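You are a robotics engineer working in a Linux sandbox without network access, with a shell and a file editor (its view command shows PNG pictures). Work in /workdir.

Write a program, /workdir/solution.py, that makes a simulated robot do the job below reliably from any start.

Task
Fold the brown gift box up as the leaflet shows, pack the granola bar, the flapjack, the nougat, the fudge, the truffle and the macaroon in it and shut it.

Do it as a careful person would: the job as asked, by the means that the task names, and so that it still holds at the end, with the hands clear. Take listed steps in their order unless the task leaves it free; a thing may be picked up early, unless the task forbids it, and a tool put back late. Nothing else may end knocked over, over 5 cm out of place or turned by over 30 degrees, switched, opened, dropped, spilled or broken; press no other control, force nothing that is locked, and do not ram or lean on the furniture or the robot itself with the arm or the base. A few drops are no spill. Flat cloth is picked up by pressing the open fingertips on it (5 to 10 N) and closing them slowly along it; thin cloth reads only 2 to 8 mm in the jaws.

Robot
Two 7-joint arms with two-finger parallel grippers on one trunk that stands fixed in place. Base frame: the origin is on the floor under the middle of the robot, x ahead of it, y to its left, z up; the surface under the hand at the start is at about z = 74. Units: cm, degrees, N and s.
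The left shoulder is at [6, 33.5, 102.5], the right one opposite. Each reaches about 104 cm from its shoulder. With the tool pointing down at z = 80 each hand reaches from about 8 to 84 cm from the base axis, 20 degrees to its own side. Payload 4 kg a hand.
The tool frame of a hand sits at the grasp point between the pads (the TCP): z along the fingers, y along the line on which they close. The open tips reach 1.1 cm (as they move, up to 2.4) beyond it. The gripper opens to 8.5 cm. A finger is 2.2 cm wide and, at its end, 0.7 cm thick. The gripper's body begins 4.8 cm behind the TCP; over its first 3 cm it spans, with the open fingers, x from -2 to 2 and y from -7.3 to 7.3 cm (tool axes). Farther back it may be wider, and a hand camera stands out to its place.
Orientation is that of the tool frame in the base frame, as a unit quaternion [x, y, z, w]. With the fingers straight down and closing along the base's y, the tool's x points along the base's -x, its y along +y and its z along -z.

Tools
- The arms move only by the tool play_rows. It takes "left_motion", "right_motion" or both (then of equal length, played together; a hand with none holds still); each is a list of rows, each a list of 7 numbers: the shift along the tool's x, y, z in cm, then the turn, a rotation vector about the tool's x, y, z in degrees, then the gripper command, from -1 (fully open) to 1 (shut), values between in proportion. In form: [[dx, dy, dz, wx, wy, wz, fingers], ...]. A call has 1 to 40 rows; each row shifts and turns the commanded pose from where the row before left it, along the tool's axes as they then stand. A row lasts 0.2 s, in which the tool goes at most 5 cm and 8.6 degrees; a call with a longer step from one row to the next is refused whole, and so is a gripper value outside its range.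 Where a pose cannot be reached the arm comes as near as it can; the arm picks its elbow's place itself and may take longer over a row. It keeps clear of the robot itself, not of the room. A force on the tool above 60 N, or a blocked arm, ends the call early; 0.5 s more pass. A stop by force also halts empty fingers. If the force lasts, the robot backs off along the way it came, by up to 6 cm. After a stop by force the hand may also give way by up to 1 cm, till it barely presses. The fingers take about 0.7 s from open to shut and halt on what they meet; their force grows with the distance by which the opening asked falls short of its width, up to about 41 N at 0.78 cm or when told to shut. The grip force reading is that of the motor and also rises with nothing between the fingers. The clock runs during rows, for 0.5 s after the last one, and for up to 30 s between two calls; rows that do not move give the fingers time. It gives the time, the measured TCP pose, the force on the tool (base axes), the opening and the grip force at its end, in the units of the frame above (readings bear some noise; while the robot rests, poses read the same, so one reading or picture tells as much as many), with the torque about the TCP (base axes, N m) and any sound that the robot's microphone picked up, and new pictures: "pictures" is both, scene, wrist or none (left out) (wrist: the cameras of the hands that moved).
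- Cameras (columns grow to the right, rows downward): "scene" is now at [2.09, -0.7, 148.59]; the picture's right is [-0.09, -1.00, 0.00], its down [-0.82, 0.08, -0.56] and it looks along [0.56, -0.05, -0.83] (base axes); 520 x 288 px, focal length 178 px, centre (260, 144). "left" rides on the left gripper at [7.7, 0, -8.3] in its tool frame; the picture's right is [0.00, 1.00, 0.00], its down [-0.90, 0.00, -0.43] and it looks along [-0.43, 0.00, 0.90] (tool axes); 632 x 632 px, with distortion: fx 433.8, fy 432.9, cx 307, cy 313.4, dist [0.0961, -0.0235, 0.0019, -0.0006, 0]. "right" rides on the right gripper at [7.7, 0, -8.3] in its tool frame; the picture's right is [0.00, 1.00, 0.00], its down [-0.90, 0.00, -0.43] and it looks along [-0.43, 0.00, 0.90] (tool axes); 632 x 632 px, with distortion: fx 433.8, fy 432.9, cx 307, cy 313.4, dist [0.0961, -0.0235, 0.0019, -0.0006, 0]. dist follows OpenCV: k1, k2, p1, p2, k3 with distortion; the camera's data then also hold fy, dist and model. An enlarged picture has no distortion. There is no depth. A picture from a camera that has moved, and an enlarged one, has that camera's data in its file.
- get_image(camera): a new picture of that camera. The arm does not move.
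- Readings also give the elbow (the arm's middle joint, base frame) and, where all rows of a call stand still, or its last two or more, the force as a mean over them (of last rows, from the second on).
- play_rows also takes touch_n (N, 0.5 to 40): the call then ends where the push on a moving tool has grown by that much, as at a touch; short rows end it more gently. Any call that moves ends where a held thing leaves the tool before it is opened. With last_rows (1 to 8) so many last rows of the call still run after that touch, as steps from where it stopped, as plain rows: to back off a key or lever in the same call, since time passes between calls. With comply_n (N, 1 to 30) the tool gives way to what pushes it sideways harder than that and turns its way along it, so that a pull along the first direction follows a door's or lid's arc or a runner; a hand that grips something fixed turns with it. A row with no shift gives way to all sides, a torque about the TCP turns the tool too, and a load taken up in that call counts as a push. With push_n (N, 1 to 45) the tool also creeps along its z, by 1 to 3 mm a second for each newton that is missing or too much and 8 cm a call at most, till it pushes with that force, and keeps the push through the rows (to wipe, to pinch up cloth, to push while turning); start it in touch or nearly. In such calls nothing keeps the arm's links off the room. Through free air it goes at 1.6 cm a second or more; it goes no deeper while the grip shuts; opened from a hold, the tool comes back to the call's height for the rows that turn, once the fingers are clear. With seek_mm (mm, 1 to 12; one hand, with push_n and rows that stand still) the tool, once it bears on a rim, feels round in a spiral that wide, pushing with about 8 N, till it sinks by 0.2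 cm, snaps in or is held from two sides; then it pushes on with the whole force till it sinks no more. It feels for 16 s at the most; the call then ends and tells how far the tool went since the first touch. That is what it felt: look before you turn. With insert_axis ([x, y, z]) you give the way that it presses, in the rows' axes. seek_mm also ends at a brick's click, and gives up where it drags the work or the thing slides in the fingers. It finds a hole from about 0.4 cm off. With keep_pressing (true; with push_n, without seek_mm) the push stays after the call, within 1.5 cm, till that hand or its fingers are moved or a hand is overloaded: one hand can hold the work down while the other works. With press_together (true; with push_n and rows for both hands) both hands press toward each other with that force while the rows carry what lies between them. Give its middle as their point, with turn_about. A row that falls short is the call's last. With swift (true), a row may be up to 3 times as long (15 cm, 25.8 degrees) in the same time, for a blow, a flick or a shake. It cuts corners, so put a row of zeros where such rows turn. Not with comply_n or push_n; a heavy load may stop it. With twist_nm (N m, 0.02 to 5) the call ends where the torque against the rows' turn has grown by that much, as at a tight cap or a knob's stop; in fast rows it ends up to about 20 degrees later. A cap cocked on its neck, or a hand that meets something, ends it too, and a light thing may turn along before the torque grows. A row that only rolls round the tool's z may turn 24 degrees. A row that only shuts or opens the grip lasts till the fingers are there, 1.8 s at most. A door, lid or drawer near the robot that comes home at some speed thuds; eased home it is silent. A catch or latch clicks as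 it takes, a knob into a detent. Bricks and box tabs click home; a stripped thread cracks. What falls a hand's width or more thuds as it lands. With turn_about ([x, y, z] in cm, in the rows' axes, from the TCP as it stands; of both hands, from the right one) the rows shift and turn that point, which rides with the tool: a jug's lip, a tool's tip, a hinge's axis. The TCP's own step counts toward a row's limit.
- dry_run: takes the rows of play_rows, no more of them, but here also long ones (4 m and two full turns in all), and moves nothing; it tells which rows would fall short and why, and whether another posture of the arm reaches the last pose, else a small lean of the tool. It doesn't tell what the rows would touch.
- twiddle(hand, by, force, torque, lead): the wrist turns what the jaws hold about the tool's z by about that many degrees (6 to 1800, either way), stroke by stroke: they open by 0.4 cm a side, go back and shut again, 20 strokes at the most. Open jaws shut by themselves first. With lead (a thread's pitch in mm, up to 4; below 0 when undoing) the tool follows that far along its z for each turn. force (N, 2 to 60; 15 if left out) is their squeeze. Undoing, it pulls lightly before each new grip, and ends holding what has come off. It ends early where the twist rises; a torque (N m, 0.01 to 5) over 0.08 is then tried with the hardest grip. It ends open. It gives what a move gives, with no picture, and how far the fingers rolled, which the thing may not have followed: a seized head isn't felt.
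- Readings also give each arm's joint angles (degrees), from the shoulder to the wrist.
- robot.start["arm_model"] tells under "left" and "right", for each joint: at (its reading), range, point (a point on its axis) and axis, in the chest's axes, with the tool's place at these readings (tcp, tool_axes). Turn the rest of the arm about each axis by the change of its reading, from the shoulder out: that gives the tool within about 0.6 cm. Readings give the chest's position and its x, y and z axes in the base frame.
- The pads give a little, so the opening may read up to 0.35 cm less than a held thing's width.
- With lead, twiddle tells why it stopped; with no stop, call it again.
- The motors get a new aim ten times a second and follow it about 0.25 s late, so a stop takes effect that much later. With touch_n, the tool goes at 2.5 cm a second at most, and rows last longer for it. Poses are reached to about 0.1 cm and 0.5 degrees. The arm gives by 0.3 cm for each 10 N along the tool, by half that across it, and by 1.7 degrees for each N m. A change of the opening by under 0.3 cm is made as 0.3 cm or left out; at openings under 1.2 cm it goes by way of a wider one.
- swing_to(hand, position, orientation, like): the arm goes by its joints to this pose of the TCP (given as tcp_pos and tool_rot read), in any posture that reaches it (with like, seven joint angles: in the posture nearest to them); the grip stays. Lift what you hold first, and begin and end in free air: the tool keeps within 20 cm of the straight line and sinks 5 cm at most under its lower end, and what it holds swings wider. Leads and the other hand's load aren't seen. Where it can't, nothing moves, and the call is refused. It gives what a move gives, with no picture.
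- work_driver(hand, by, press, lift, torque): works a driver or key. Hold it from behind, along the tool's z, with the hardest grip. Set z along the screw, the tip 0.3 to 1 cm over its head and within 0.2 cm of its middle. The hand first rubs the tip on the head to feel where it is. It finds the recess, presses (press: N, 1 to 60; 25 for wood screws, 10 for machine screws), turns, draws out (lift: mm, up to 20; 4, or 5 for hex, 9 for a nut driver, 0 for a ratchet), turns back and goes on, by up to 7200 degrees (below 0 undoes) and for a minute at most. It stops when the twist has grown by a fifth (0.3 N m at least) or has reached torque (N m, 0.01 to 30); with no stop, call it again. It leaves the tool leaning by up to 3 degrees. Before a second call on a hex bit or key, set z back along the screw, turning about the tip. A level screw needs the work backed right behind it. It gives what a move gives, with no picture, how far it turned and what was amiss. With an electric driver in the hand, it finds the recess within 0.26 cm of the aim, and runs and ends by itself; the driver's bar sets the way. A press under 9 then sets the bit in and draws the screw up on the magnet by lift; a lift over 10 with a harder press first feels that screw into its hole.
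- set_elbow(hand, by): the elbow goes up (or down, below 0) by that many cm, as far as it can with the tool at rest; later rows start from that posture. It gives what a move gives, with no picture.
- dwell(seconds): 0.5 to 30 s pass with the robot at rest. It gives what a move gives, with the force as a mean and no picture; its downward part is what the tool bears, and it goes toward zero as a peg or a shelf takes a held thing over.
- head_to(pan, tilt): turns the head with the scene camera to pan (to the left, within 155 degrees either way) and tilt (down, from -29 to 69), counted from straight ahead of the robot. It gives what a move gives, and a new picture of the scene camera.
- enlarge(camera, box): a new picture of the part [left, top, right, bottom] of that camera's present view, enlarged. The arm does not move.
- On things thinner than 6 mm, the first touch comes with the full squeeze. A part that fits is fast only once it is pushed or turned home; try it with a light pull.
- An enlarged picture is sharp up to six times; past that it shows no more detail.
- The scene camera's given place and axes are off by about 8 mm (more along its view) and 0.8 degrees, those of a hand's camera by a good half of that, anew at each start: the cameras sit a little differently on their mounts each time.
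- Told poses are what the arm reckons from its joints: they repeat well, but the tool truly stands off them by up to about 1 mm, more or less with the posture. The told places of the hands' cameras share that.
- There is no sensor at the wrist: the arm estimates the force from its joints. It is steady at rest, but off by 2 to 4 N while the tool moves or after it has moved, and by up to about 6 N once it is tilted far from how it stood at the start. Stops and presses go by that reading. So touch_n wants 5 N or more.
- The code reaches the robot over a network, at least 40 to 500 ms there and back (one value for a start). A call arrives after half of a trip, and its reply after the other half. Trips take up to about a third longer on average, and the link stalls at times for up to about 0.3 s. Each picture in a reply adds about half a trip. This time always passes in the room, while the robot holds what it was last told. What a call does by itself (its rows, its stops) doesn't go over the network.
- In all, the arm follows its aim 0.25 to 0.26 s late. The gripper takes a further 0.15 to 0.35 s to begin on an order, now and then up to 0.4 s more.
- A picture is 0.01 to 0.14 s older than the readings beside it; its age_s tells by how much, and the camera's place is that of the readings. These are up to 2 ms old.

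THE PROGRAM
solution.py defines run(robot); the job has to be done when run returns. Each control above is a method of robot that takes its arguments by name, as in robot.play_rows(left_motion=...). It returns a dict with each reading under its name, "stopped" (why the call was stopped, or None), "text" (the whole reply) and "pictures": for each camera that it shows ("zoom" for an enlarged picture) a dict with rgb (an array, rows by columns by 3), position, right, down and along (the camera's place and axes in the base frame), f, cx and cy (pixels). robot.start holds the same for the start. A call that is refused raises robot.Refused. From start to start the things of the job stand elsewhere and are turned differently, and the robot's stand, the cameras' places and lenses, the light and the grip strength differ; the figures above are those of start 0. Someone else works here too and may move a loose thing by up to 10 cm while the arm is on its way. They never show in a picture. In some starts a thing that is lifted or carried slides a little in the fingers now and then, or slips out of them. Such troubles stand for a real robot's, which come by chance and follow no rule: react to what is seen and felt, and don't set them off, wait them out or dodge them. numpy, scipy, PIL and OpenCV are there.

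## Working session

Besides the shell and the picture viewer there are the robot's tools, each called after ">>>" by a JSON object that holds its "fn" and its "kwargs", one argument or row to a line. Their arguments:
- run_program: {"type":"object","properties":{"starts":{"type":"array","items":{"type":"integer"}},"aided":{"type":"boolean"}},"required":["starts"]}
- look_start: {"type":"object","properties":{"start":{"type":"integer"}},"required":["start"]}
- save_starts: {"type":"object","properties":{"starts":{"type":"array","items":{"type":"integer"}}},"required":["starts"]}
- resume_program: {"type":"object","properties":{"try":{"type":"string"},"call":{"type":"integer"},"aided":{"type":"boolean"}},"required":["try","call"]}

Start 0 reads:
time_s: 0.0
left_tcp_pos: [44.32, 12.25, 104.83]
left_tool_rot: [-0.001, 1.0, -0.001, 0.0]
left_wrist_force: [0.0, 0.0, 0.0]
left_moment: [0.0, 0.0, 0.0]
left_opening: 8.53
left_finger_force: 0.1
left_joint angles: [3.3, 21.7, -36.5, 83.7, 12.9, 78.8, 139.6]
left_elbow: [21.18, 32.8, 141.7]
right_tcp_pos: [54.89, -31.17, 99.44]
right_tool_rot: [-0.001, 1.0, 0.0, 0.001]
right_wrist_force: [0.0, 0.0, 0.0]
right_moment: [0.0, 0.0, 0.0]
right_opening: 8.53
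right_finger_force: 0.1
right_joint angles: [33.1, 33.0, 52.6, 82.4, -26.3, 77.4, -159.3]
right_elbow: [25.99, -20.91, 137.5]
chest position: [-0.0, 0.0, 102.48]
chest axes: [[1.0, 0.0004, 0.0], [-0.0004, 1.0, 0.0], [0.0, 0.0, 1.0]]
head pan, tilt: [-5.3, 55.7]
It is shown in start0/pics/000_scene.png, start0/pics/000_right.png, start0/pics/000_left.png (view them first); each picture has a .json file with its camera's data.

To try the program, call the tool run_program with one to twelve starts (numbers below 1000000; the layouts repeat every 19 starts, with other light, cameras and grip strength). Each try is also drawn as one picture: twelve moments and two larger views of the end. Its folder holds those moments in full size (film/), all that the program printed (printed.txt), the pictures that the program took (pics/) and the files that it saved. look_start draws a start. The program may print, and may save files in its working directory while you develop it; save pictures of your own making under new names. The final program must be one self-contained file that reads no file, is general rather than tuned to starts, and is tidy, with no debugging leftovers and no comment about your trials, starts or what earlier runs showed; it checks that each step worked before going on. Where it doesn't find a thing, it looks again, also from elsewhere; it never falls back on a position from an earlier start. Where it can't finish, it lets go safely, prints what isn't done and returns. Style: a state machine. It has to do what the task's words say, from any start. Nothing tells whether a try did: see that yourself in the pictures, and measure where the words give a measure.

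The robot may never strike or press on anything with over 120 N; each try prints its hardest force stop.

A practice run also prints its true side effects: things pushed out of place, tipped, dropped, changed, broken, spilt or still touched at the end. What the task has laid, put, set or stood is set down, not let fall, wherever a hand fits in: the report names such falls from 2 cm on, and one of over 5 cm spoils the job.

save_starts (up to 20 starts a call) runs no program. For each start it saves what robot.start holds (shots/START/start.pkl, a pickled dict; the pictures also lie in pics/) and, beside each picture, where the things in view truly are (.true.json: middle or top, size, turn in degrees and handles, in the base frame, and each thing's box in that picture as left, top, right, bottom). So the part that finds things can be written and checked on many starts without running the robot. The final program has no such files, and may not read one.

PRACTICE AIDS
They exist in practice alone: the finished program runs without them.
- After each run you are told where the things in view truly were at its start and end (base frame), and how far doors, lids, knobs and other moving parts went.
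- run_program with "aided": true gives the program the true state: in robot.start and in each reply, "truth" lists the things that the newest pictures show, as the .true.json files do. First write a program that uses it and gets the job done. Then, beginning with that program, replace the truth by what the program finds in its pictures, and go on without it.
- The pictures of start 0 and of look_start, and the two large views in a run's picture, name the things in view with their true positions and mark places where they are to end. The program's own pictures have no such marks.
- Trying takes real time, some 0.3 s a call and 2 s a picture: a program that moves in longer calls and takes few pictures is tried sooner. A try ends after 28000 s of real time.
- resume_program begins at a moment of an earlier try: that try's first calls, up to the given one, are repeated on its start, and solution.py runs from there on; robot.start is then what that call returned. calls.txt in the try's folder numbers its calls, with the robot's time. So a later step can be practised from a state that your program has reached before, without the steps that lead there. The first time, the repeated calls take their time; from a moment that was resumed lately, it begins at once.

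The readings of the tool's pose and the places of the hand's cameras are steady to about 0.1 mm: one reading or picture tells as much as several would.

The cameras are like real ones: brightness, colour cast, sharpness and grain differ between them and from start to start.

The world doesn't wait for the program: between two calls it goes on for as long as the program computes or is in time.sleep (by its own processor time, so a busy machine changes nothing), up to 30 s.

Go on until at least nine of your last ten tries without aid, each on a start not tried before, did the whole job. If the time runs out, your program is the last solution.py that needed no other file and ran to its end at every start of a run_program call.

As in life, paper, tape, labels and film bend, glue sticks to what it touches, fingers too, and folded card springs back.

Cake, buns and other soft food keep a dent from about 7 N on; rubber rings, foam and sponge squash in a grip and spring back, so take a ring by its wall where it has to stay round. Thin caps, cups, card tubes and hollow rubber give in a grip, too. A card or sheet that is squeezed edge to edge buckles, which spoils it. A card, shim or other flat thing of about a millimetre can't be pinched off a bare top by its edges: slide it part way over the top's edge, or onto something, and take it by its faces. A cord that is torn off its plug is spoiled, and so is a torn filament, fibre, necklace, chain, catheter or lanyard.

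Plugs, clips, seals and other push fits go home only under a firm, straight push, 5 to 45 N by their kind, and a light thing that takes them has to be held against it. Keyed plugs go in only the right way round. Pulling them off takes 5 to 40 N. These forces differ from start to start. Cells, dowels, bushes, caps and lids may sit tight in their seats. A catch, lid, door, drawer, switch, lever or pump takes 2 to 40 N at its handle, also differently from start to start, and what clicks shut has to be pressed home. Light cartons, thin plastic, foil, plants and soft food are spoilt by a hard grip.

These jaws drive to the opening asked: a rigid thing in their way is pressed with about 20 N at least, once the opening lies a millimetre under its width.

```bash
cd /workdir; ls -laR . | head -50; for f in start0/pics/*.json; do echo $f; cat $f; echo; done; nproc; free -g
```

```text
.:
total 16
drwxr-xr-x  4 agent agent 4096 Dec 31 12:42 .
drwxr-xr-x 22 root  root  4096 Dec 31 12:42 ..
drwxr-xr-x  2 agent agent 4096 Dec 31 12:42 pics
drwxr-xr-x  3 agent agent 4096 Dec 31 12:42 start0

./pics:
total 8
drwxr-xr-x 2 agent agent 4096 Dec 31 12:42 .
drwxr-xr-x 4 agent agent 4096 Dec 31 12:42 ..

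./start0:
total 12
drwxr-xr-x 3 agent agent 4096 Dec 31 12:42 .
drwxr-xr-x 4 agent agent 4096 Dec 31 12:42 ..
drwxr-xr-x 2 agent agent 4096 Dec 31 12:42 pics

./start0/pics:
total 1144
drwxr-xr-x 2 agent agent   4096 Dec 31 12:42 .
drwxr-xr-x 3 agent agent   4096 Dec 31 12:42 ..
-rw-r--r-- 1 agent agent    271 Jan  1  1970 000_left.json
-rw-r--r-- 1 agent agent 475648 Jan  1  1970 000_left.png
-rw-r--r-- 1 agent agent    269 Jan  1  1970 000_right.json
-rw-r--r-- 1 agent agent 444436 Jan  1  1970 000_right.png
-rw-r--r-- 1 agent agent    195 Jan  1  1970 000_scene.json
-rw-r--r-- 1 agent agent 221319 Jan  1  1970 000_scene.png
start0/pics/000_left.json
{"position": [36.6, 12.26, 113.06], "right": [-0.0034, 1.0, -0.002], "down": [0.9031, 0.004, 0.4295], "along": [0.4296, -0.0004, -0.9031], "f": 433.8, "cx": 307.0, "cy": 313.4, "fy": 432.9, "dist": [0.0961, -0.0235, 0.0019, -0.0006, 0], "model": "radial", "age_s": 0.021}
start0/pics/000_right.json
{"position": [47.21, -31.05, 107.86], "right": [-0.0021, 1.0, 0.0], "down": [0.9026, 0.0019, 0.4304], "along": [0.4304, 0.001, -0.9027], "f": 433.8, "cx": 307.0, "cy": 313.4, "fy": 432.9, "dist": [0.0961, -0.0235, 0.0019, -0.0006, 0], "model": "radial", "age_s": 0.034}
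start0/pics/000_scene.json
{"position": [2.09, -0.7, 148.59], "right": [-0.0911, -0.9958, 0.0], "down": [-0.8231, 0.0753, -0.5629], "along": [0.5606, -0.0513, -0.8265], "f": 178.0, "cx": 260.0, "cy": 144.0, "age_s": 0.042}
2
               total        used        free      shared  buff/cache   available
Mem:               3           0           3           0           0           3
Swap:              0           0           0
```

View /workdir/start0/pics/000_scene.png

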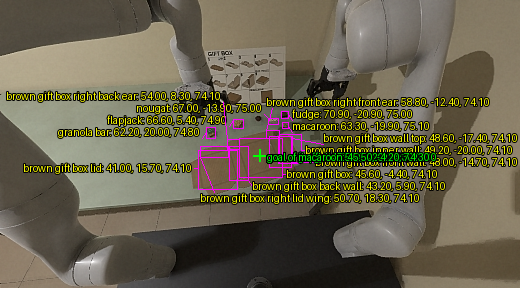

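View /workdir/start0/pics/000_right.png

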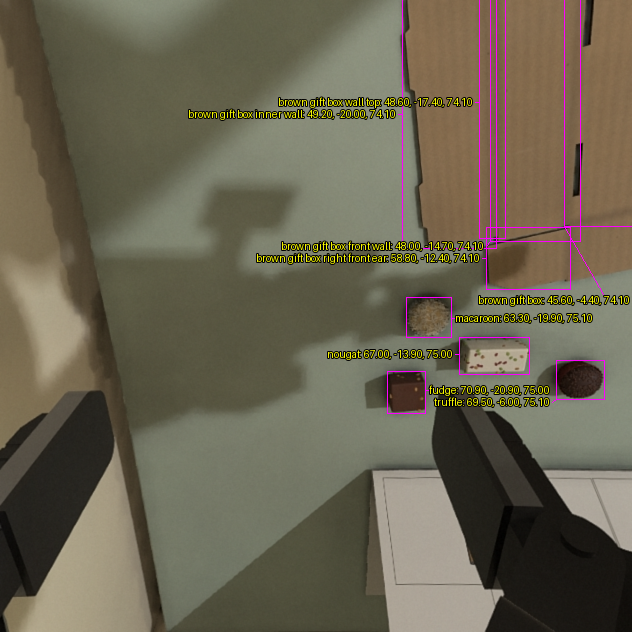

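View /workdir/start0/pics/000_left.png

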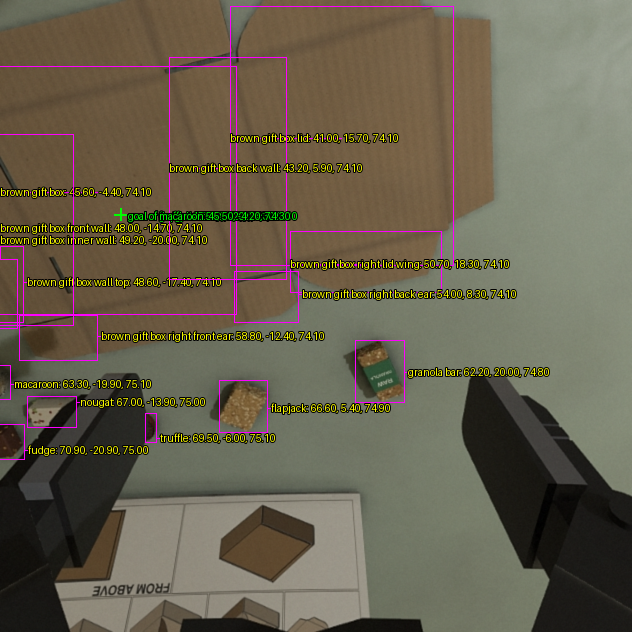

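>>> {"fn": "save_starts", "kwargs": {
  "starts": [0,1,2,3,4,5,6,7,8,9,10,11,12,13,14,15,16,17,18]
}}

```text
shots/0: start.pkl, pics/000_scene.true.json, pics/000_right.true.json, pics/000_left.true.json
shots/1: start.pkl, pics/000_scene.true.json, pics/000_right.true.json, pics/000_left.true.json
shots/2: start.pkl, pics/000_scene.true.json, pics/000_right.true.json, pics/000_left.true.json
shots/3: start.pkl, pics/000_scene.true.json, pics/000_right.true.json, pics/000_left.true.json
shots/4: start.pkl, pics/000_scene.true.json, pics/000_right.true.json, pics/000_left.true.json
shots/5: start.pkl, pics/000_scene.true.json, pics/000_right.true.json, pics/000_left.true.json
shots/6: start.pkl, pics/000_scene.true.json, pics/000_right.true.json, pics/000_left.true.json
shots/7: start.pkl, pics/000_scene.true.json, pics/000_right.true.json, pics/000_left.true.json
shots/8: start.pkl, pics/000_scene.true.json, pics/000_right.true.json, pics/000_left.true.json
shots/9: start.pkl, pics/000_scene.true.json, pics/000_right.true.json, pics/000_left.true.json
shots/10: start.pkl, pics/000_scene.true.json, pics/000_right.true.json, pics/000_left.true.json
shots/11: start.pkl, pics/000_scene.true.json, pics/000_right.true.json, pics/000_left.true.json
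shots/12: start.pkl, pics/000_scene.true.json, pics/000_right.true.json, pics/000_left.true.json
shots/13: start.pkl, pics/000_scene.true.json, pics/000_right.true.json, pics/000_left.true.json
shots/14: start.pkl, pics/000_scene.true.json, pics/000_right.true.json, pics/000_left.true.json
shots/15: start.pkl, pics/000_scene.true.json, pics/000_right.true.json, pics/000_left.true.json
shots/16: start.pkl, pics/000_scene.true.json, pics/000_right.true.json, pics/000_left.true.json
shots/17: start.pkl, pics/000_scene.true.json, pics/000_right.true.json, pics/000_left.true.json
shots/18: start.pkl, pics/000_scene.true.json, pics/000_right.true.json, pics/000_left.true.json
```

>>> {"fn": "look_start", "kwargs": {
  "start": 1
}}

```text
time_s: 0.0
left_tcp_pos: [43.51, 14.71, 107.0]
left_tool_rot: [-0.003, 1.0, -0.002, -0.003]
left_wrist_force: [0.0, 0.0, 0.0]
left_moment: [0.0, 0.0, 0.0]
left_opening: 8.53
left_finger_force: 0.0
left_joint angles: [4.2, 17.4, -29.6, 83.8, 8.3, 81.2, 145.7]
left_elbow: [18.3, 32.69, 142.69]
right_tcp_pos: [43.58, -14.68, 107.22]
right_tool_rot: [0.0, 1.0, 0.0, 0.0]
right_wrist_force: [0.0, 0.0, 0.0]
right_moment: [0.0, 0.0, 0.0]
right_opening: 8.53
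right_finger_force: 0.1
right_joint angles: [-1.0, 18.6, -37.7, 83.3, 11.4, 81.9, 143.2]
right_elbow: [19.09, -33.9, 142.51]
chest position: [-0.01, 0.01, 102.49]
chest axes: [[1.0, 0.0004, 0.0], [-0.0004, 1.0, 0.0], [0.0, 0.0, 1.0]]
head pan, tilt: [0.1, 59.0]
pictures: runs/002_start1/pics/000_scene.png, runs/002_start1/pics/000_right.png, runs/002_start1/pics/000_left.png
```

```bash
cd /workdir; cat shots/0/pics/000_scene.true.json; echo; python3 -c "
import pickle
d=pickle.load(open('shots/0/start.pkl','rb'))
for k,v in d.items():
    if k=='pictures':
        for c,p in v.items(): print(c,{a:(b if a!='rgb' else b.shape) for a,b in p.items()})
    else: print(k,repr(v))
"; pip list 2>/dev/null; python3 --version
```

```text
{"time_s": 0.0, "things": [{"name": "brown gift box", "centre": [45.6, -4.4, 74.1], "size": [17.3, 16.3, 0.3], "yaw": 13.0, "tilt": 0, "foot_top_z": [74.0, 74.3], "box": [239, 138, 282, 177]}, {"name": "granola bar", "centre": [62.2, 20.0, 74.8], "size": [2.8, 6.2, 1.7], "yaw": -64.0, "tilt": 0, "foot_top_z": [74.0, 75.7], "box": [206, 127, 215, 138]}, {"name": "brown gift box inside", "top": [45.5, -4.2, 74.3], "size": [14.6, 12.6], "yaw": 13.0}, {"name": "flapjack", "centre": [66.6, 5.4, 74.9], "size": [3.6, 4.6, 1.8], "yaw": 64.0, "tilt": 0, "foot_top_z": [74.0, 75.8], "box": [233, 119, 243, 128]}, {"name": "nougat", "centre": [67.0, -13.9, 75.0], "size": [2.4, 5.0, 2.0], "yaw": -178.0, "tilt": 0, "foot_top_z": [74.0, 76.0], "box": [268, 118, 278, 124]}, {"name": "fudge", "centre": [70.9, -20.9, 75.0], "size": [3.2, 3.2, 2.0], "yaw": -83.0, "tilt": 0, "foot_top_z": [74.0, 76.0], "box": [281, 111, 288, 118]}, {"name": "truffle", "centre": [69.5, -6.0, 75.1], "size": [3.5, 3.5, 2.2], "yaw": 135.0, "tilt": 0, "foot_top_z": [74.0, 76.2]}, {"name":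 "macaroon", "centre": [63.3, -19.9, 75.1], "size": [3.5, 3.5, 2.2], "yaw": -180.0, "tilt": 0, "foot_top_z": [74.0, 76.2], "box": [282, 122, 288, 128]}, {"name": "brown gift box inner wall", "centre": [49.2, -20.0, 74.1], "handles": [[49.5, -21.5, 74.1]], "moves": "turns", "axis": [-0.97, -0.22, 0.0], "pivot": [48.6, -17.7, 74.1], "now": 0.0, "shut_open": [90.0, 0.0], "box": [279, 134, 301, 163]}, {"name": "brown gift box wall top", "centre": [48.6, -17.4, 74.1], "moves": "turns", "axis": [-0.97, -0.22, 0.0], "pivot": [48.5, -17.0, 74.1], "now": -0.0, "shut_open": [90.0, 0.0], "box": [278, 136, 292, 163]}, {"name": "brown gift box front wall", "centre": [48.0, -14.7, 74.1], "moves": "turns", "axis": [-0.97, -0.22, 0.0], "pivot": [47.4, -12.3, 74.1], "now": -0.0, "shut_open": [90.0, 0.0], "box": [269, 136, 291, 167]}, {"name": "brown gift box lid", "centre": [41.0, 15.7, 74.1], "moves": "turns", "axis": [0.97, 0.22, 0.0], "pivot": [42.7, 8.2, 74.1], "now": 0.0, "shut_open": [90.0, 0.0], "box": [198, 150, 237, 189]}, {"name": "brown gift box back wall", "centre": [43.2, 5.9, 74.1], "moves": "turns", "axis": [0.97, 0.22, 0.0], "pivot": [43.8, 3.6, 74.1], "now": -0.0, "shut_open": [90.0, 0.0], "box": [229, 146, 248, 180]}, {"name": "brown gift box right front ear", "centre": [58.8, -12.4, 74.1], "handles": [[58.9, -14.7, 74.1]], "moves": "turns", "axis": [-0.97, -0.22, 0.0], "pivot": [58.2, -9.5, 74.1], "now": -0.0, "shut_open": [90.0, 0.0], "box": [266, 130, 279, 138]}, {"name": "brown gift box right lid wing", "centre": [50.7, 18.3, 74.1], "handles": [[51.8, 19.6, 74.1]], "moves": "turns", "axis": [0.22, -0.97, 0.0], "pivot": [49.0, 17.6, 74.1], "now": 0.0, "shut_open": [90.0, 0.0], "box": [200, 146, 228, 157]}, {"name": "brown gift box right back ear", "centre": [54.0, 8.3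, 74.1], "handles": [[53.1, 10.2, 74.1]], "moves": "turns", "axis": [0.97, 0.22, 0.0], "pivot": [54.7, 5.7, 74.1], "now": 0.0, "shut_open": [90.0, 0.0], "box": [227, 139, 239, 149]}]}
stopped None
text 'time_s: 0.0\nleft_tcp_pos: [44.32, 12.25, 104.83]\nleft_tool_rot: [-0.001, 1.0, -0.001, 0.0]\nleft_wrist_force: [0.0, 0.0, 0.0]\nleft_moment: [0.0, 0.0, 0.0]\nleft_opening: 8.53\nleft_finger_force: 0.1\nleft_joint angles: [3.3, 21.7, -36.5, 83.7, 12.9, 78.8, 139.6]\nleft_elbow: [21.18, 32.8, 141.7]\nright_tcp_pos: [54.89, -31.17, 99.44]\nright_tool_rot: [-0.001, 1.0, 0.0, 0.001]\nright_wrist_force: [0.0, 0.0, 0.0]\nright_moment: [0.0, 0.0, 0.0]\nright_opening: 8.53\nright_finger_force: 0.1\nright_joint angles: [33.1, 33.0, 52.6, 82.4, -26.3, 77.4, -159.3]\nright_elbow: [25.99, -20.91, 137.5]\nchest position: [-0.0, 0.0, 102.48]\nchest axes: [[1.0, 0.0004, 0.0], [-0.0004, 1.0, 0.0], [0.0, 0.0, 1.0]]\nhead pan, tilt: [-5.3, 55.7]'
time_s 0.0
left_tcp_pos [44.32, 12.25, 104.83]
left_tool_rot [-0.001, 1.0, -0.001, 0.0]
left_wrist_force [0.0, 0.0, 0.0]
left_moment [0.0, 0.0, 0.0]
left_opening 8.53
left_finger_force 0.1
left_joint angles [3.3, 21.7, -36.5, 83.7, 12.9, 78.8, 139.6]
left_elbow [21.18, 32.8, 141.7]
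right_tcp_pos [54.89, -31.17, 99.44]
right_tool_rot [-0.001, 1.0, 0.0, 0.001]
right_wrist_force [0.0, 0.0, 0.0]
right_moment [0.0, 0.0, 0.0]
right_opening 8.53
right_finger_force 0.1
right_joint angles [33.1, 33.0, 52.6, 82.4, -26.3, 77.4, -159.3]
right_elbow [25.99, -20.91, 137.5]
chest position [-0.0, 0.0, 102.48]
chest axes [[1.0, 0.0004, 0.0], [-0.0004, 1.0, 0.0], [0.0, 0.0, 1.0]]
head pan, tilt [-5.3, 55.7]
scene {'position': array([  2.09,  -0.7 , 148.59]), 'right': array([-0.0911, -0.9958,  0.    ]), 'down': array([-0.8231,  0.0753, -0.5629]), 'along': array([ 0.5606, -0.0513, -0.8265]), 'f': 178.0, 'cx': 260.0, 'cy': 144.0, 'age_s': 0.042, 'rgb': (288, 520, 3)}
right {'position': array([ 47.21, -31.05, 107.86]), 'right': array([-0.0021,  1.    ,  0.    ]), 'down': array([0.9026, 0.0019, 0.4304]), 'along': array([ 0.4304,  0.001 , -0.9027]), 'f': 433.8, 'cx': 307.0, 'cy': 313.4, 'fy': 432.9, 'dist': array([ 0.0961, -0.0235,  0.0019, -0.0006,  0.    ]), 'model': 'radial', 'age_s': 0.034, 'rgb': (632, 632, 3)}
left {'position': array([ 36.6 ,  12.26, 113.06]), 'right': array([-0.0034,  1.    , -0.002 ]), 'down': array([0.9031, 0.004 , 0.4295]), 'along': array([ 4.296e-01, -4.000e-04, -9.031e-01]), 'f': 433.8, 'cx': 307.0, 'cy': 313.4, 'fy': 432.9, 'dist': array([ 0.0961, -0.0235,  0.0019, -0.0006,  0.    ]), 'model': 'radial', 'age_s': 0.021, 'rgb': (632, 632, 3)}
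arm_model {'left': {'at': [3.27, 21.72, -36.53, 83.69, 12.87, 78.77, 139.55], 'range': [[-175.0, 175.0], [-126.0, 126.0], [-175.0, 175.0], [2.0, 145.0], [-175.0, 175.0], [-117.0, 117.0], [-175.0, 175.0]], 'point': [[6.0, 33.0, -12.84], [6.03, 33.54, 0.0], [13.84, 33.73, 19.54], [21.23, 32.79, 39.23], [36.44, 19.06, 35.34], [44.35, 12.32, 33.29], [44.33, 12.27, 16.54]], 'axis': [[0.0, 0.0, -1.0], [0.057, 0.9984, 0.0], [0.3695, -0.0211, 0.929], [0.5979, 0.7707, -0.2203], [0.7477, -0.6353, -0.1935], [0.6472, 0.7623, -0.0019], [-0.0002, -0.0023, -1.0]], 'slides': [False, False, False, False, False, False, False], 'tcp': [44.33, 12.23, 2.34], 'tool_axes': [[-1.0, -0.002, 0.0002], [-0.002, 1.0, -0.0023], [-0.0002, -0.0023, -1.0]]}, 'right': {'at': [33.07, 32.99, 52.6, 82.4, -26.31, 77.42, -159.27], 'range': [[-175.0, 175.0], [-126.0, 126.0], [-175.0, 175.0], [2.0, 145.0], [-175.0, 175.0], [-117.0, 117.0], [-175.0, 175.0]], 'point': [[6.0, -33.0, -12.84], [6.29, -33.45, 0.0], [16.24, -27.73, 17.65], [25.99, -20.93, 35.02], [45.16, -27.56, 30.22], [54.84, -31.2, 27.92], [54.87, -31.19, 11.18]], 'axis': [[0.0, 0.0, 1.0], [-0.5457, 0.838, 0.0], [-0.4563, -0.2971, -0.8388], [0.2269, 0.8726, -0.4326], [-0.9132, 0.345, 0.2168], [0.3534, 0.9355, 0.0001], [-0.0009, 0.0003, 1.0]], 'slides': [False, False, False, False, False, False, False], 'tcp': [54.88, -31.19, -3.03], 'tool_axes': [[-1.0, -0.0007, -0.0009], [-0.0007, 1.0, -0.0003], [0.0009, -0.0003, -1.0]]}}
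Python 3.13.15
```

View /workdir/runs/002_start1/pics/000_scene.png

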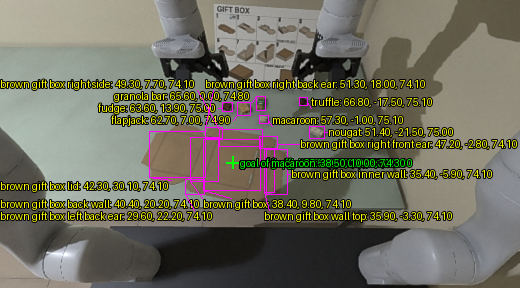

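```bash
cd /workdir; python3 -c "
import json,pickle
for s in range(19):
    th={}
    for c in ['scene','left','right']:
        for t in json.load(open(f'shots/{s}/pics/000_{c}.true.json'))['things']:
            th[t['name']]=t
    d=pickle.load(open(f'shots/{s}/start.pkl','rb'))
    print('START',s,d['left_tcp_pos'],d['right_tcp_pos'],d['head pan, tilt'],d['chest position'])
    for n,t in th.items():
        if 'size' in t: print('   ',n,t.get('centre',t.get('top')),t['size'],t['yaw'],t.get('foot_top_z'))
"; python3 -c "
import numpy,scipy,cv2,PIL; print(numpy.__version__,scipy.__version__,cv2.__version__,PIL.__version__)
import importlib
for m in ['matplotlib','mujoco','sklearn','skimage','torch','numba']:
    print(m, importlib.util.find_spec(m))
"; which gcc g++ clang
```

```text
START 0 [44.32, 12.25, 104.83] [54.89, -31.17, 99.44] [-5.3, 55.7] [-0.0, 0.0, 102.48]
    brown gift box [45.6, -4.4, 74.1] [17.3, 16.3, 0.3] 13.0 [74.0, 74.3]
    granola bar [62.2, 20.0, 74.8] [2.8, 6.2, 1.7] -64.0 [74.0, 75.7]
    brown gift box inside [45.5, -4.2, 74.3] [14.6, 12.6] 13.0 None
    flapjack [66.6, 5.4, 74.9] [3.6, 4.6, 1.8] 64.0 [74.0, 75.8]
    nougat [67.0, -13.9, 75.0] [2.4, 5.0, 2.0] -178.0 [74.0, 76.0]
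    fudge [70.9, -20.9, 75.0] [3.2, 3.2, 2.0] -83.0 [74.0, 76.0]
    truffle [69.5, -6.0, 75.1] [3.5, 3.5, 2.2] 135.0 [74.0, 76.2]
    macaroon [63.3, -19.9, 75.1] [3.5, 3.5, 2.2] -180.0 [74.0, 76.2]
START 1 [43.51, 14.71, 107.0] [43.58, -14.68, 107.22] [0.1, 59.0] [-0.01, 0.01, 102.49]
    brown gift box [38.4, 9.8, 74.1] [17.3, 16.3, 0.3] -11.0 [74.0, 74.3]
    granola bar [65.6, 0.0, 74.8] [2.8, 6.2, 1.7] 79.0 [74.0, 75.7]
    brown gift box inside [38.5, 10.0, 74.3] [14.6, 12.6] -11.0 None
    flapjack [62.7, 7.0, 74.9] [3.6, 4.6, 1.8] 118.0 [74.0, 75.8]
    nougat [51.4, -21.5, 75.0] [2.4, 5.0, 2.0] 146.0 [74.0, 76.0]
    fudge [63.6, 13.9, 75.0] [3.2, 3.2, 2.0] 74.0 [74.0, 76.0]
    truffle [66.8, -17.5, 75.1] [3.5, 3.5, 2.2] 87.0 [74.0, 76.2]
    macaroon [57.3, -1.0, 75.1] [3.5, 3.5, 2.2] 61.0 [74.0, 76.2]
START 2 [45.65, 29.57, 107.5] [44.59, -11.13, 107.25] [10.8, 60.3] [0.0, -0.02, 102.47]
    brown gift box [35.4, -0.5, 74.1] [17.3, 16.3, 0.3] 10.0 [74.0, 74.3]
    granola bar [57.8, 30.8, 74.8] [2.8, 6.2, 1.7] 80.0 [74.0, 75.7]
    brown gift box inside [35.4, -0.3, 74.3] [14.6, 12.6] 10.0 None
    flapjack [59.4, 8.2, 74.9] [3.6, 4.6, 1.8] 75.0 [74.0, 75.8]
    nougat [67.3, 10.6, 75.0] [2.4, 5.0, 2.0] -22.0 [74.0, 76.0]
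    fudge [53.7, 15.1, 75.0] [3.2, 3.2, 2.0] -148.0 [74.0, 76.0]
    truffle [60.4, -20.3, 75.1] [3.5, 3.5, 2.2] 72.0 [74.0, 76.2]
    macaroon [62.7, -7.5, 75.1] [3.5, 3.5, 2.2] 87.0 [74.0, 76.2]
START 3 [50.21, 20.8, 105.65] [49.75, -21.82, 101.08] [16.8, 62.8] [-0.0, 0.01, 102.47]
    brown gift box [40.7, 1.6, 74.1] [17.3, 16.3, 0.3] 12.0 [74.0, 74.3]
    granola bar [67.7, 3.7, 74.8] [2.8, 6.2, 1.7] -18.0 [74.0, 75.7]
    brown gift box inside [40.6, 1.7, 74.3] [14.6, 12.6] 12.0 None
    flapjack [60.5, -1.9, 74.9] [3.6, 4.6, 1.8] 47.0 [74.0, 75.8]
    nougat [55.9, 21.2, 75.0] [2.4, 5.0, 2.0] 107.0 [74.0, 76.0]
    fudge [59.7, 11.0, 75.0] [3.2, 3.2, 2.0] -165.0 [74.0, 76.0]
    truffle [61.1, -9.6, 75.1] [3.5, 3.5, 2.2] -59.0 [74.0, 76.2]
    macaroon [64.2, -16.8, 75.1] [3.5, 3.5, 2.2] 28.0 [74.0, 76.2]
START 4 [49.02, 23.37, 105.99] [48.83, -23.92, 99.93] [-1.6, 54.1] [-0.0, -0.0, 102.48]
    brown gift box [47.1, -8.3, 74.1] [17.3, 16.3, 0.3] 157.0 [74.0, 74.3]
    granola bar [58.8, 11.8, 74.8] [2.8, 6.2, 1.7] -86.0 [74.0, 75.7]
    brown gift box inside [47.1, -8.4, 74.3] [14.6, 12.6] 157.0 None
    flapjack [73.7, 13.1, 74.9] [3.6, 4.6, 1.8] -173.0 [74.0, 75.8]
    nougat [75.3, 19.7, 75.0] [2.4, 5.0, 2.0] -87.0 [74.0, 76.0]
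    fudge [77.3, -14.9, 75.0] [3.2, 3.2, 2.0] 88.0 [74.0, 76.0]
    truffle [69.5, -22.2, 75.1] [3.5, 3.5, 2.2] 122.0 [74.0, 76.2]
    macaroon [74.5, -6.3, 75.1] [3.5, 3.5, 2.2] -172.0 [74.0, 76.2]
START 5 [49.91, 21.5, 99.81] [50.63, -19.68, 105.03] [-2.1, 59.9] [-0.01, -0.0, 102.46]
    brown gift box [39.6, -11.4, 74.1] [17.3, 16.3, 0.3] -20.0 [74.0, 74.3]
    granola bar [63.2, 28.0, 74.8] [2.8, 6.2, 1.7] -150.0 [74.0, 75.7]
    brown gift box inside [39.7, -11.3, 74.3] [14.6, 12.6] -20.0 None
    flapjack [60.2, 13.6, 74.9] [3.6, 4.6, 1.8] 131.0 [74.0, 75.8]
    nougat [68.1, 19.3, 75.0] [2.4, 5.0, 2.0] -165.0 [74.0, 76.0]
    fudge [67.0, 2.4, 75.0] [3.2, 3.2, 2.0] 140.0 [74.0, 76.0]
    truffle [54.7, -22.8, 75.1] [3.5, 3.5, 2.2] 6.0 [74.0, 76.2]
    macaroon [60.7, -11.3, 75.1] [3.5, 3.5, 2.2] 177.0 [74.0, 76.2]
START 6 [52.62, 13.69, 100.95] [46.26, -38.55, 108.06] [-22.7, 55.6] [0.01, -0.0, 102.5]
    brown gift box [47.1, -6.0, 74.1] [17.3, 16.3, 0.3] 164.0 [74.0, 74.3]
    granola bar [68.5, -3.0, 74.8] [2.8, 6.2, 1.7] -62.0 [74.0, 75.7]
    brown gift box inside [47.0, -6.1, 74.3] [14.6, 12.6] 164.0 None
    flapjack [62.6, 14.0, 74.9] [3.6, 4.6, 1.8] 39.0 [74.0, 75.8]
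    nougat [62.9, -19.8, 75.0] [2.4, 5.0, 2.0] 129.0 [74.0, 76.0]
    fudge [71.3, -19.9, 75.0] [3.2, 3.2, 2.0] -169.0 [74.0, 76.0]
    truffle [69.4, -33.7, 75.1] [3.5, 3.5, 2.2] -162.0 [74.0, 76.2]
    macaroon [65.1, -27.1, 75.1] [3.5, 3.5, 2.2] -9.0 [74.0, 76.2]
START 7 [46.64, 57.53, 105.48] [47.04, -27.26, 101.23] [-2.3, 56.8] [-0.0, 0.0, 102.47]
    brown gift box [43.5, -13.4, 74.1] [17.3, 16.3, 0.3] 21.0 [74.0, 74.3]
    granola bar [61.6, 13.8, 74.8] [2.8, 6.2, 1.7] 173.0 [74.0, 75.7]
    brown gift box inside [43.4, -13.2, 74.3] [14.6, 12.6] 21.0 None
    flapjack [70.0, 8.1, 74.9] [3.6, 4.6, 1.8] -94.0 [74.0, 75.8]
    nougat [67.0, -21.6, 75.0] [2.4, 5.0, 2.0] -147.0 [74.0, 76.0]
    fudge [72.2, -28.0, 75.0] [3.2, 3.2, 2.0] 168.0 [74.0, 76.0]
    truffle [67.6, -40.1, 75.1] [3.5, 3.5, 2.2] -121.0 [74.0, 76.2]
    macaroon [60.4, -5.7, 75.1] [3.5, 3.5, 2.2] 63.0 [74.0, 76.2]
START 8 [52.56, 13.81, 102.7] [48.51, -24.56, 100.58] [-8.2, 56.4] [0.01, -0.01, 102.47]
    brown gift box [42.7, -3.0, 74.1] [17.3, 16.3, 0.3] 37.0 [74.0, 74.3]
    granola bar [64.6, 14.4, 74.8] [2.8, 6.2, 1.7] -170.0 [74.0, 75.7]
    brown gift box inside [42.6, -2.9, 74.3] [14.6, 12.6] 37.0 None
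    flapjack [65.5, 6.2, 74.9] [3.6, 4.6, 1.8] 164.0 [74.0, 75.8]
    nougat [59.1, -31.6, 75.0] [2.4, 5.0, 2.0] -38.0 [74.0, 76.0]
    fudge [72.5, -11.9, 75.0] [3.2, 3.2, 2.0] 14.0 [74.0, 76.0]
    truffle [64.5, -24.0, 75.1] [3.5, 3.5, 2.2] 159.0 [74.0, 76.2]
    macaroon [58.7, -21.0, 75.1] [3.5, 3.5, 2.2] 91.0 [74.0, 76.2]
START 9 [44.23, 12.58, 105.68] [47.33, -26.76, 106.8] [4.0, 58.8] [-0.02, -0.0, 102.48]
    brown gift box [39.9, -2.8, 74.1] [17.3, 16.3, 0.3] 2.0 [74.0, 74.3]
    granola bar [65.5, 21.9, 74.8] [2.8, 6.2, 1.7] 134.0 [74.0, 75.7]
    brown gift box inside [39.9, -2.6, 74.3] [14.6, 12.6] 2.0 None
    flapjack [58.9, 7.9, 74.9] [3.6, 4.6, 1.8] 7.0 [74.0, 75.8]
    nougat [57.1, -19.9, 75.0] [2.4, 5.0, 2.0] 150.0 [74.0, 76.0]
    fudge [67.4, -6.0, 75.0] [3.2, 3.2, 2.0] 7.0 [74.0, 76.0]
    truffle [64.5, -23.3, 75.1] [3.5, 3.5, 2.2] 149.0 [74.0, 76.2]
    macaroon [60.0, -6.2, 75.1] [3.5, 3.5, 2.2] 59.0 [74.0, 76.2]
START 10 [53.52, 9.58, 100.95] [49.36, -22.79, 99.55] [15.0, 61.9] [0.0, -0.01, 102.48]
    brown gift box [41.8, -7.4, 74.1] [17.3, 16.3, 0.3] 2.0 [74.0, 74.3]
    granola bar [67.0, 10.9, 74.8] [2.8, 6.2, 1.7] 177.0 [74.0, 75.7]
    brown gift box inside [41.8, -7.2, 74.3] [14.6, 12.6] 2.0 None
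    flapjack [60.2, 11.6, 74.9] [3.6, 4.6, 1.8] 103.0 [74.0, 75.8]
    nougat [54.3, -31.0, 75.0] [2.4, 5.0, 2.0] -69.0 [74.0, 76.0]
    fudge [67.8, -18.8, 75.0] [3.2, 3.2, 2.0] -131.0 [74.0, 76.0]
    truffle [60.0, -15.5, 75.1] [3.5, 3.5, 2.2] -11.0 [74.0, 76.2]
    macaroon [65.5, -0.5, 75.1] [3.5, 3.5, 2.2] -177.0 [74.0, 76.2]
START 11 [52.94, 12.14, 99.17] [48.9, -23.7, 98.34] [-0.1, 58.6] [0.01, 0.02, 102.5]
    brown gift box [37.5, -9.6, 74.1] [17.3, 16.3, 0.3] -11.0 [74.0, 74.3]
    granola bar [65.8, 16.6, 74.8] [2.8, 6.2, 1.7] 91.0 [74.0, 75.7]
    brown gift box inside [37.5, -9.4, 74.3] [14.6, 12.6] -11.0 None
    flapjack [64.1, 7.6, 74.9] [3.6, 4.6, 1.8] -141.0 [74.0, 75.8]
    nougat [57.6, -5.0, 75.0] [2.4, 5.0, 2.0] 98.0 [74.0, 76.0]
    fudge [66.5, -4.2, 75.0] [3.2, 3.2, 2.0] -31.0 [74.0, 76.0]
    truffle [64.8, -19.7, 75.1] [3.5, 3.5, 2.2] -29.0 [74.0, 76.2]
    macaroon [57.5, -15.5, 75.1] [3.5, 3.5, 2.2] -169.0 [74.0, 76.2]
START 12 [44.05, 13.2, 104.67] [47.38, -26.49, 107.12] [2.8, 57.1] [0.0, 0.0, 102.48]
    brown gift box [43.2, -8.3, 74.1] [17.3, 16.3, 0.3] 155.0 [74.0, 74.3]
    granola bar [52.0, 19.6, 74.8] [2.8, 6.2, 1.7] 159.0 [74.0, 75.7]
    brown gift box inside [43.1, -8.5, 74.3] [14.6, 12.6] 155.0 None
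    flapjack [58.9, 12.0, 74.9] [3.6, 4.6, 1.8] 46.0 [74.0, 75.8]
    nougat [69.4, -4.4, 75.0] [2.4, 5.0, 2.0] -54.0 [74.0, 76.0]
    fudge [66.1, 12.3, 75.0] [3.2, 3.2, 2.0] -3.0 [74.0, 76.0]
    truffle [67.5, -23.9, 75.1] [3.5, 3.5, 2.2] -93.0 [74.0, 76.2]
    macaroon [63.3, -8.6, 75.1] [3.5, 3.5, 2.2] 178.0 [74.0, 76.2]
START 13 [50.45, 20.24, 105.58] [48.64, -24.25, 98.74] [2.9, 58.4] [0.01, 0.03, 102.47]
    brown gift box [37.1, -3.2, 74.1] [17.3, 16.3, 0.3] 2.0 [74.0, 74.3]
    granola bar [54.4, 30.2, 74.8] [2.8, 6.2, 1.7] -29.0 [74.0, 75.7]
    brown gift box inside [37.1, -3.1, 74.3] [14.6, 12.6] 2.0 None
    flapjack [68.0, 6.1, 74.9] [3.6, 4.6, 1.8] 5.0 [74.0, 75.8]
    nougat [61.3, -13.5, 75.0] [2.4, 5.0, 2.0] -16.0 [74.0, 76.0]
    fudge [53.0, -25.4, 75.0] [3.2, 3.2, 2.0] -44.0 [74.0, 76.0]
    truffle [54.0, 19.5, 75.1] [3.5, 3.5, 2.2] -157.0 [74.0, 76.2]
    macaroon [58.8, -20.8, 75.1] [3.5, 3.5, 2.2] -86.0 [74.0, 76.2]
START 14 [43.2, 15.7, 108.06] [41.57, -19.53, 107.52] [1.8, 56.2] [-0.01, -0.01, 102.49]
    brown gift box [46.7, -3.3, 74.1] [17.3, 16.3, 0.3] -174.0 [74.0, 74.3]
    granola bar [60.5, 17.6, 74.8] [2.8, 6.2, 1.7] -135.0 [74.0, 75.7]
    brown gift box inside [46.7, -3.5, 74.3] [14.6, 12.6] -174.0 None
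    flapjack [69.1, 14.8, 74.9] [3.6, 4.6, 1.8] -3.0 [74.0, 75.8]
    nougat [66.0, -16.9, 75.0] [2.4, 5.0, 2.0] 130.0 [74.0, 76.0]
    fudge [68.4, 6.7, 75.0] [3.2, 3.2, 2.0] 86.0 [74.0, 76.0]
    truffle [68.7, -2.4, 75.1] [3.5, 3.5, 2.2] 14.0 [74.0, 76.2]
    macaroon [74.2, -31.6, 75.1] [3.5, 3.5, 2.2] 136.0 [74.0, 76.2]
START 15 [51.53, 17.26, 98.27] [48.04, -25.45, 104.45] [-6.0, 58.8] [0.01, 0.0, 102.48]
    brown gift box [39.6, -0.2, 74.1] [17.3, 16.3, 0.3] -20.0 [74.0, 74.3]
    granola bar [64.2, 27.5, 74.8] [2.8, 6.2, 1.7] -101.0 [74.0, 75.7]
    brown gift box inside [39.7, 0.0, 74.3] [14.6, 12.6] -20.0 None
    flapjack [64.6, 7.7, 74.9] [3.6, 4.6, 1.8] -40.0 [74.0, 75.8]
    nougat [66.8, -4.9, 75.0] [2.4, 5.0, 2.0] -16.0 [74.0, 76.0]
    fudge [59.7, -15.2, 75.0] [3.2, 3.2, 2.0] 88.0 [74.0, 76.0]
    truffle [53.7, -30.6, 75.1] [3.5, 3.5, 2.2] 109.0 [74.0, 76.2]
    macaroon [61.3, -1.1, 75.1] [3.5, 3.5, 2.2] 16.0 [74.0, 76.2]
START 16 [44.04, 13.26, 105.14] [50.2, -20.87, 100.29] [-9.3, 58.9] [-0.01, 0.0, 102.48]
    brown gift box [43.3, 7.1, 74.1] [17.3, 16.3, 0.3] 10.0 [74.0, 74.3]
    granola bar [63.4, 14.6, 74.8] [2.8, 6.2, 1.7] -93.0 [74.0, 75.7]
    brown gift box inside [43.3, 7.2, 74.3] [14.6, 12.6] 10.0 None
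    flapjack [49.2, -15.6, 74.9] [3.6, 4.6, 1.8] 84.0 [74.0, 75.8]
    nougat [67.1, 26.0, 75.0] [2.4, 5.0, 2.0] 164.0 [74.0, 76.0]
    fudge [62.3, -14.4, 75.0] [3.2, 3.2, 2.0] -39.0 [74.0, 76.0]
    truffle [58.1, -31.5, 75.1] [3.5, 3.5, 2.2] -55.0 [74.0, 76.2]
    macaroon [41.7, -21.3, 75.1] [3.5, 3.5, 2.2] 52.0 [74.0, 76.2]
START 17 [52.28, 14.7, 99.33] [52.43, -35.3, 103.52] [-20.0, 51.5] [0.01, -0.0, 102.47]
    brown gift box [60.1, 1.0, 74.1] [17.3, 16.3, 0.3] -17.0 [74.0, 74.3]
    granola bar [80.0, -17.1, 74.8] [2.8, 6.2, 1.7] -2.0 [74.0, 75.7]
    brown gift box inside [60.1, 1.1, 74.3] [14.6, 12.6] -17.0 None
    flapjack [79.6, -1.5, 74.9] [3.6, 4.6, 1.8] 173.0 [74.0, 75.8]
    nougat [71.1, -25.1, 75.0] [2.4, 5.0, 2.0] -90.0 [74.0, 76.0]
    fudge [78.9, -10.0, 75.0] [3.2, 3.2, 2.0] -110.0 [74.0, 76.0]
    truffle [60.3, -26.7, 75.1] [3.5, 3.5, 2.2] 48.0 [74.0, 76.2]
    macaroon [69.4, -31.8, 75.1] [3.5, 3.5, 2.2] 90.0 [74.0, 76.2]
START 18 [50.98, 18.92, 101.4] [49.63, -22.31, 100.23] [-1.9, 54.2] [0.0, 0.02, 102.47]
    brown gift box [46.6, -14.1, 74.1] [17.3, 16.3, 0.3] -10.0 [74.0, 74.3]
    granola bar [68.0, 22.2, 74.8] [2.8, 6.2, 1.7] 65.0 [74.0, 75.7]
    brown gift box inside [46.6, -13.9, 74.3] [14.6, 12.6] -10.0 None
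    flapjack [70.9, 12.0, 74.9] [3.6, 4.6, 1.8] 75.0 [74.0, 75.8]
    nougat [70.2, -4.0, 75.0] [2.4, 5.0, 2.0] -85.0 [74.0, 76.0]
    fudge [66.7, -18.7, 75.0] [3.2, 3.2, 2.0] -163.0 [74.0, 76.0]
    truffle [76.1, -25.3, 75.1] [3.5, 3.5, 2.2] -136.0 [74.0, 76.2]
    macaroon [65.6, -10.9, 75.1] [3.5, 3.5, 2.2] 126.0 [74.0, 76.2]
2.3.5 1.16.1 4.12.0 12.3.0
matplotlib None
sklearn None
skimage None
torch None
numba Nonewhich: no gcc in (/usr/local/sbin:/usr/local/bin:/usr/sbin:/usr/bin:/sbin:/bin)
which: no g++ in (/usr/local/sbin:/usr/local/bin:/usr/sbin:/usr/bin:/sbin:/bin)
which: no clang in (/usr/local/sbin:/usr/local/bin:/usr/sbin:/usr/bin:/sbin:/bin)
```

```bash
cd /workdir; mkdir -p tmp; python3 -c "
import pickle,numpy as np,cv2
ims=[]
for s in range(19):
    d=pickle.load(open(f'shots/{s}/start.pkl','rb'))
    im=d['pictures']['scene']['rgb'][0:240,120:400]
    im=cv2.resize(im,None,fx=1.4,fy=1.4,interpolation=cv2.INTER_CUBIC)
    cv2.putText(im,str(s),(5,20),0,0.7,(255,255,0),2)
    ims.append(im)
ims.append(ims[0]*0)
M=np.vstack([np.hstack(ims[i*5:i*5+5]) for i in range(4)])
cv2.imwrite('tmp/all.png',M[...,::-1])
"
```

```text
(no output)
```

View /workdir/tmp/all.png

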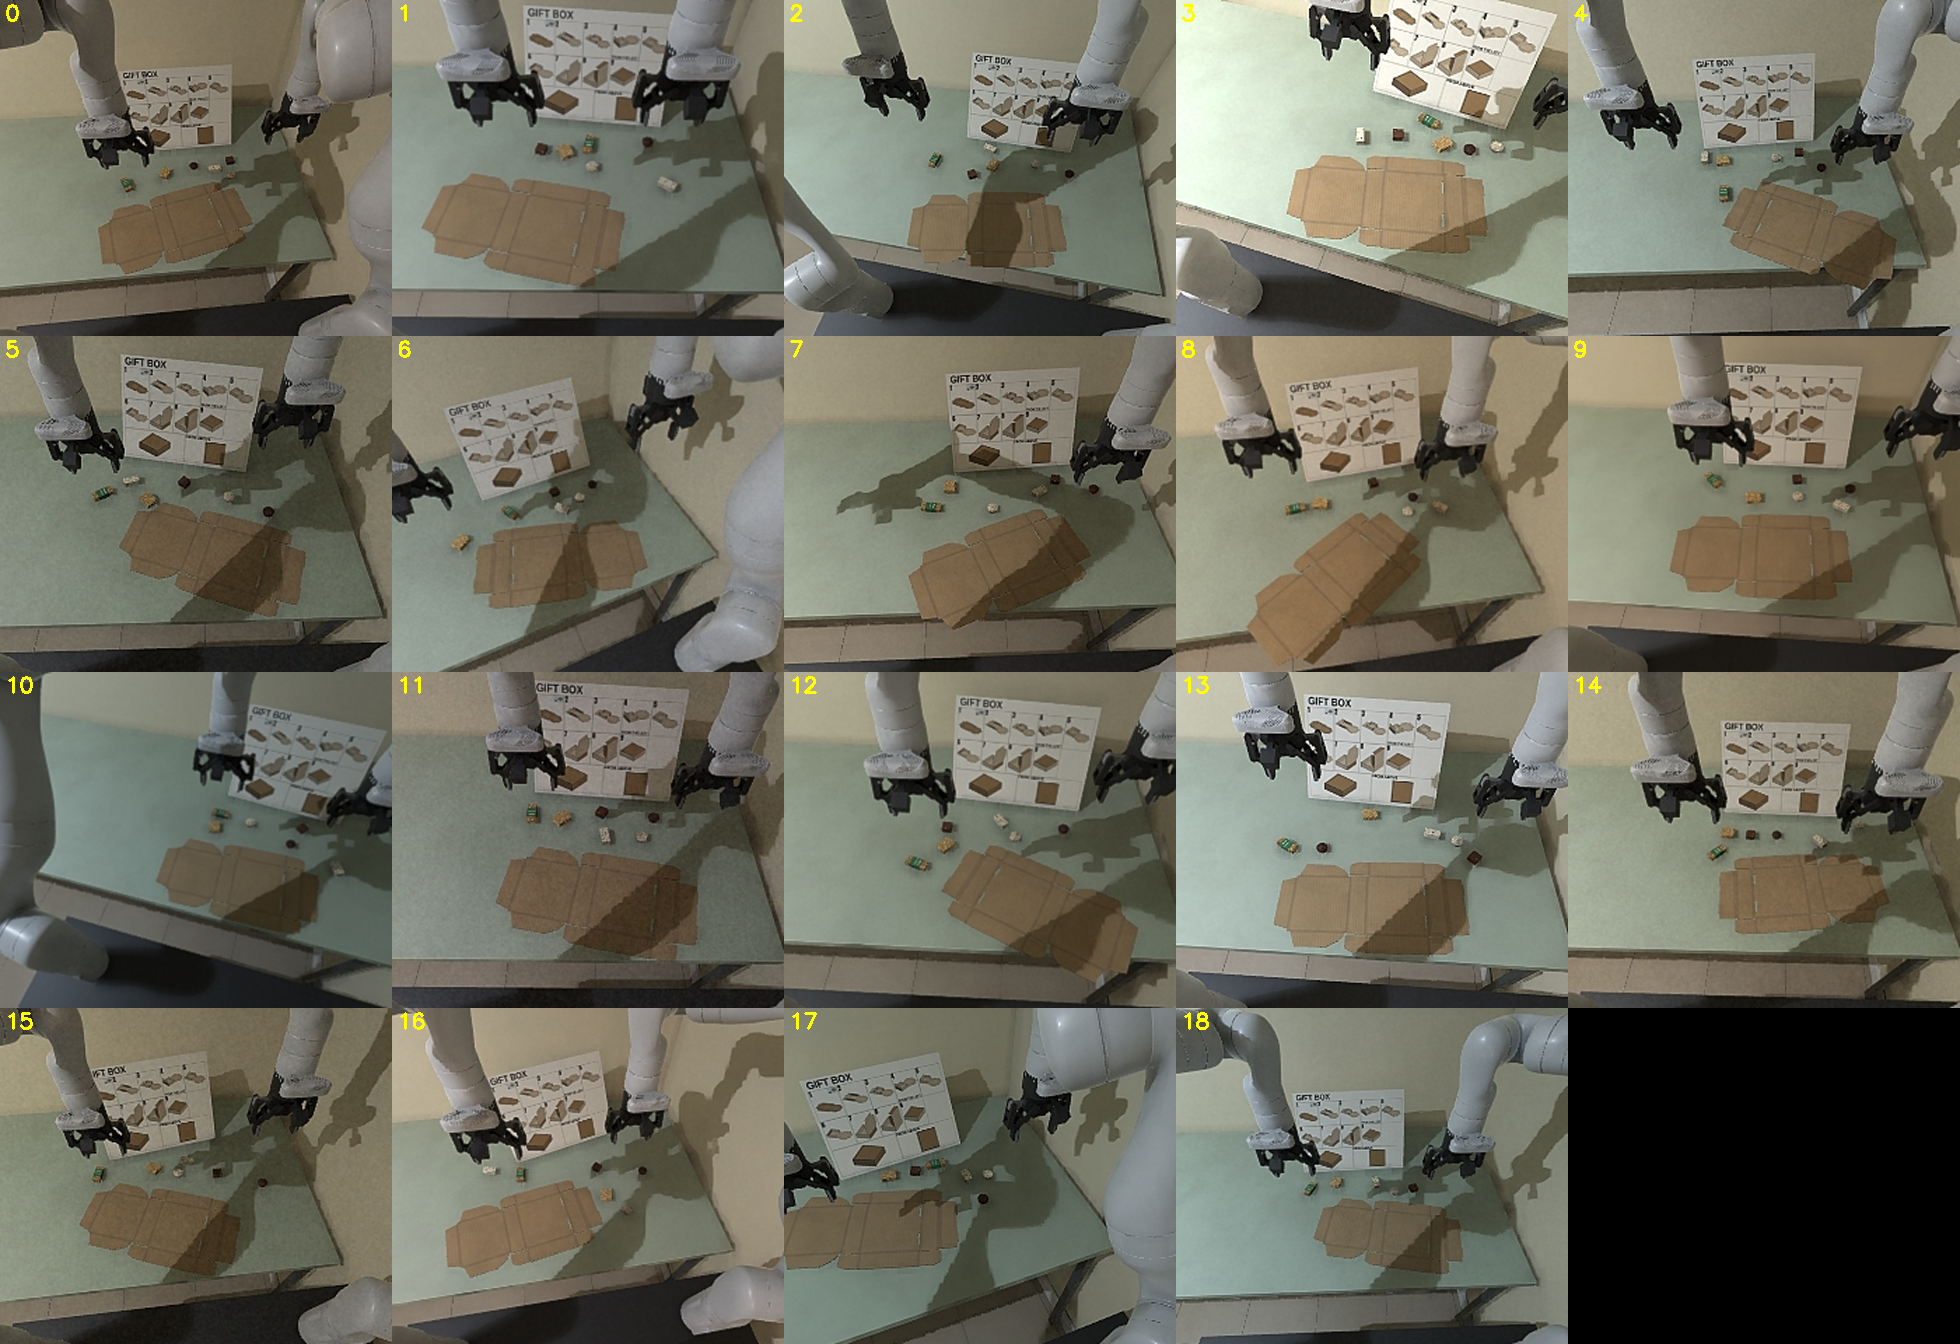

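```bash
cd /workdir; cat > solution.py <<'EOF'
import numpy as np, json
from scipy.spatial.transform import Rotation as Rot
def run(robot):
    s=robot.start
    print(json.dumps(s.get('truth')))
    down=Rot.from_quat([0,1,0,0])
    r=robot.swing_to(hand='left',position=[45,40,108],orientation=[0,1,0,0])
    R=Rot.from_euler('y',-35,degrees=True)*down
    r=robot.swing_to(hand='right',position=[56,-6,108],orientation=list(R.as_quat()))
    print(r['text'])
    r=robot.get_image(camera='right')
    for b in ([0,100,316,416],[316,100,632,416],[0,316,316,632],[316,316,632,632]):
        r=robot.enlarge(camera='right',box=b)
    r=robot.swing_to(hand='right',position=[45,-40,108],orientation=[0,1,0,0])
    r=robot.get_image(camera='scene')
    print(json.dumps(r.get('truth')))
    r=robot.enlarge(camera='scene',box=[220,10,340,100])
    print(r['text'], {k:v for k,v in r['pictures']['zoom'].items() if k!='rgb'}, r['pictures']['zoom']['rgb'].shape)
    r=robot.enlarge(camera='scene',box=[185,100,335,200])
EOF
```

```text
(no output)
```

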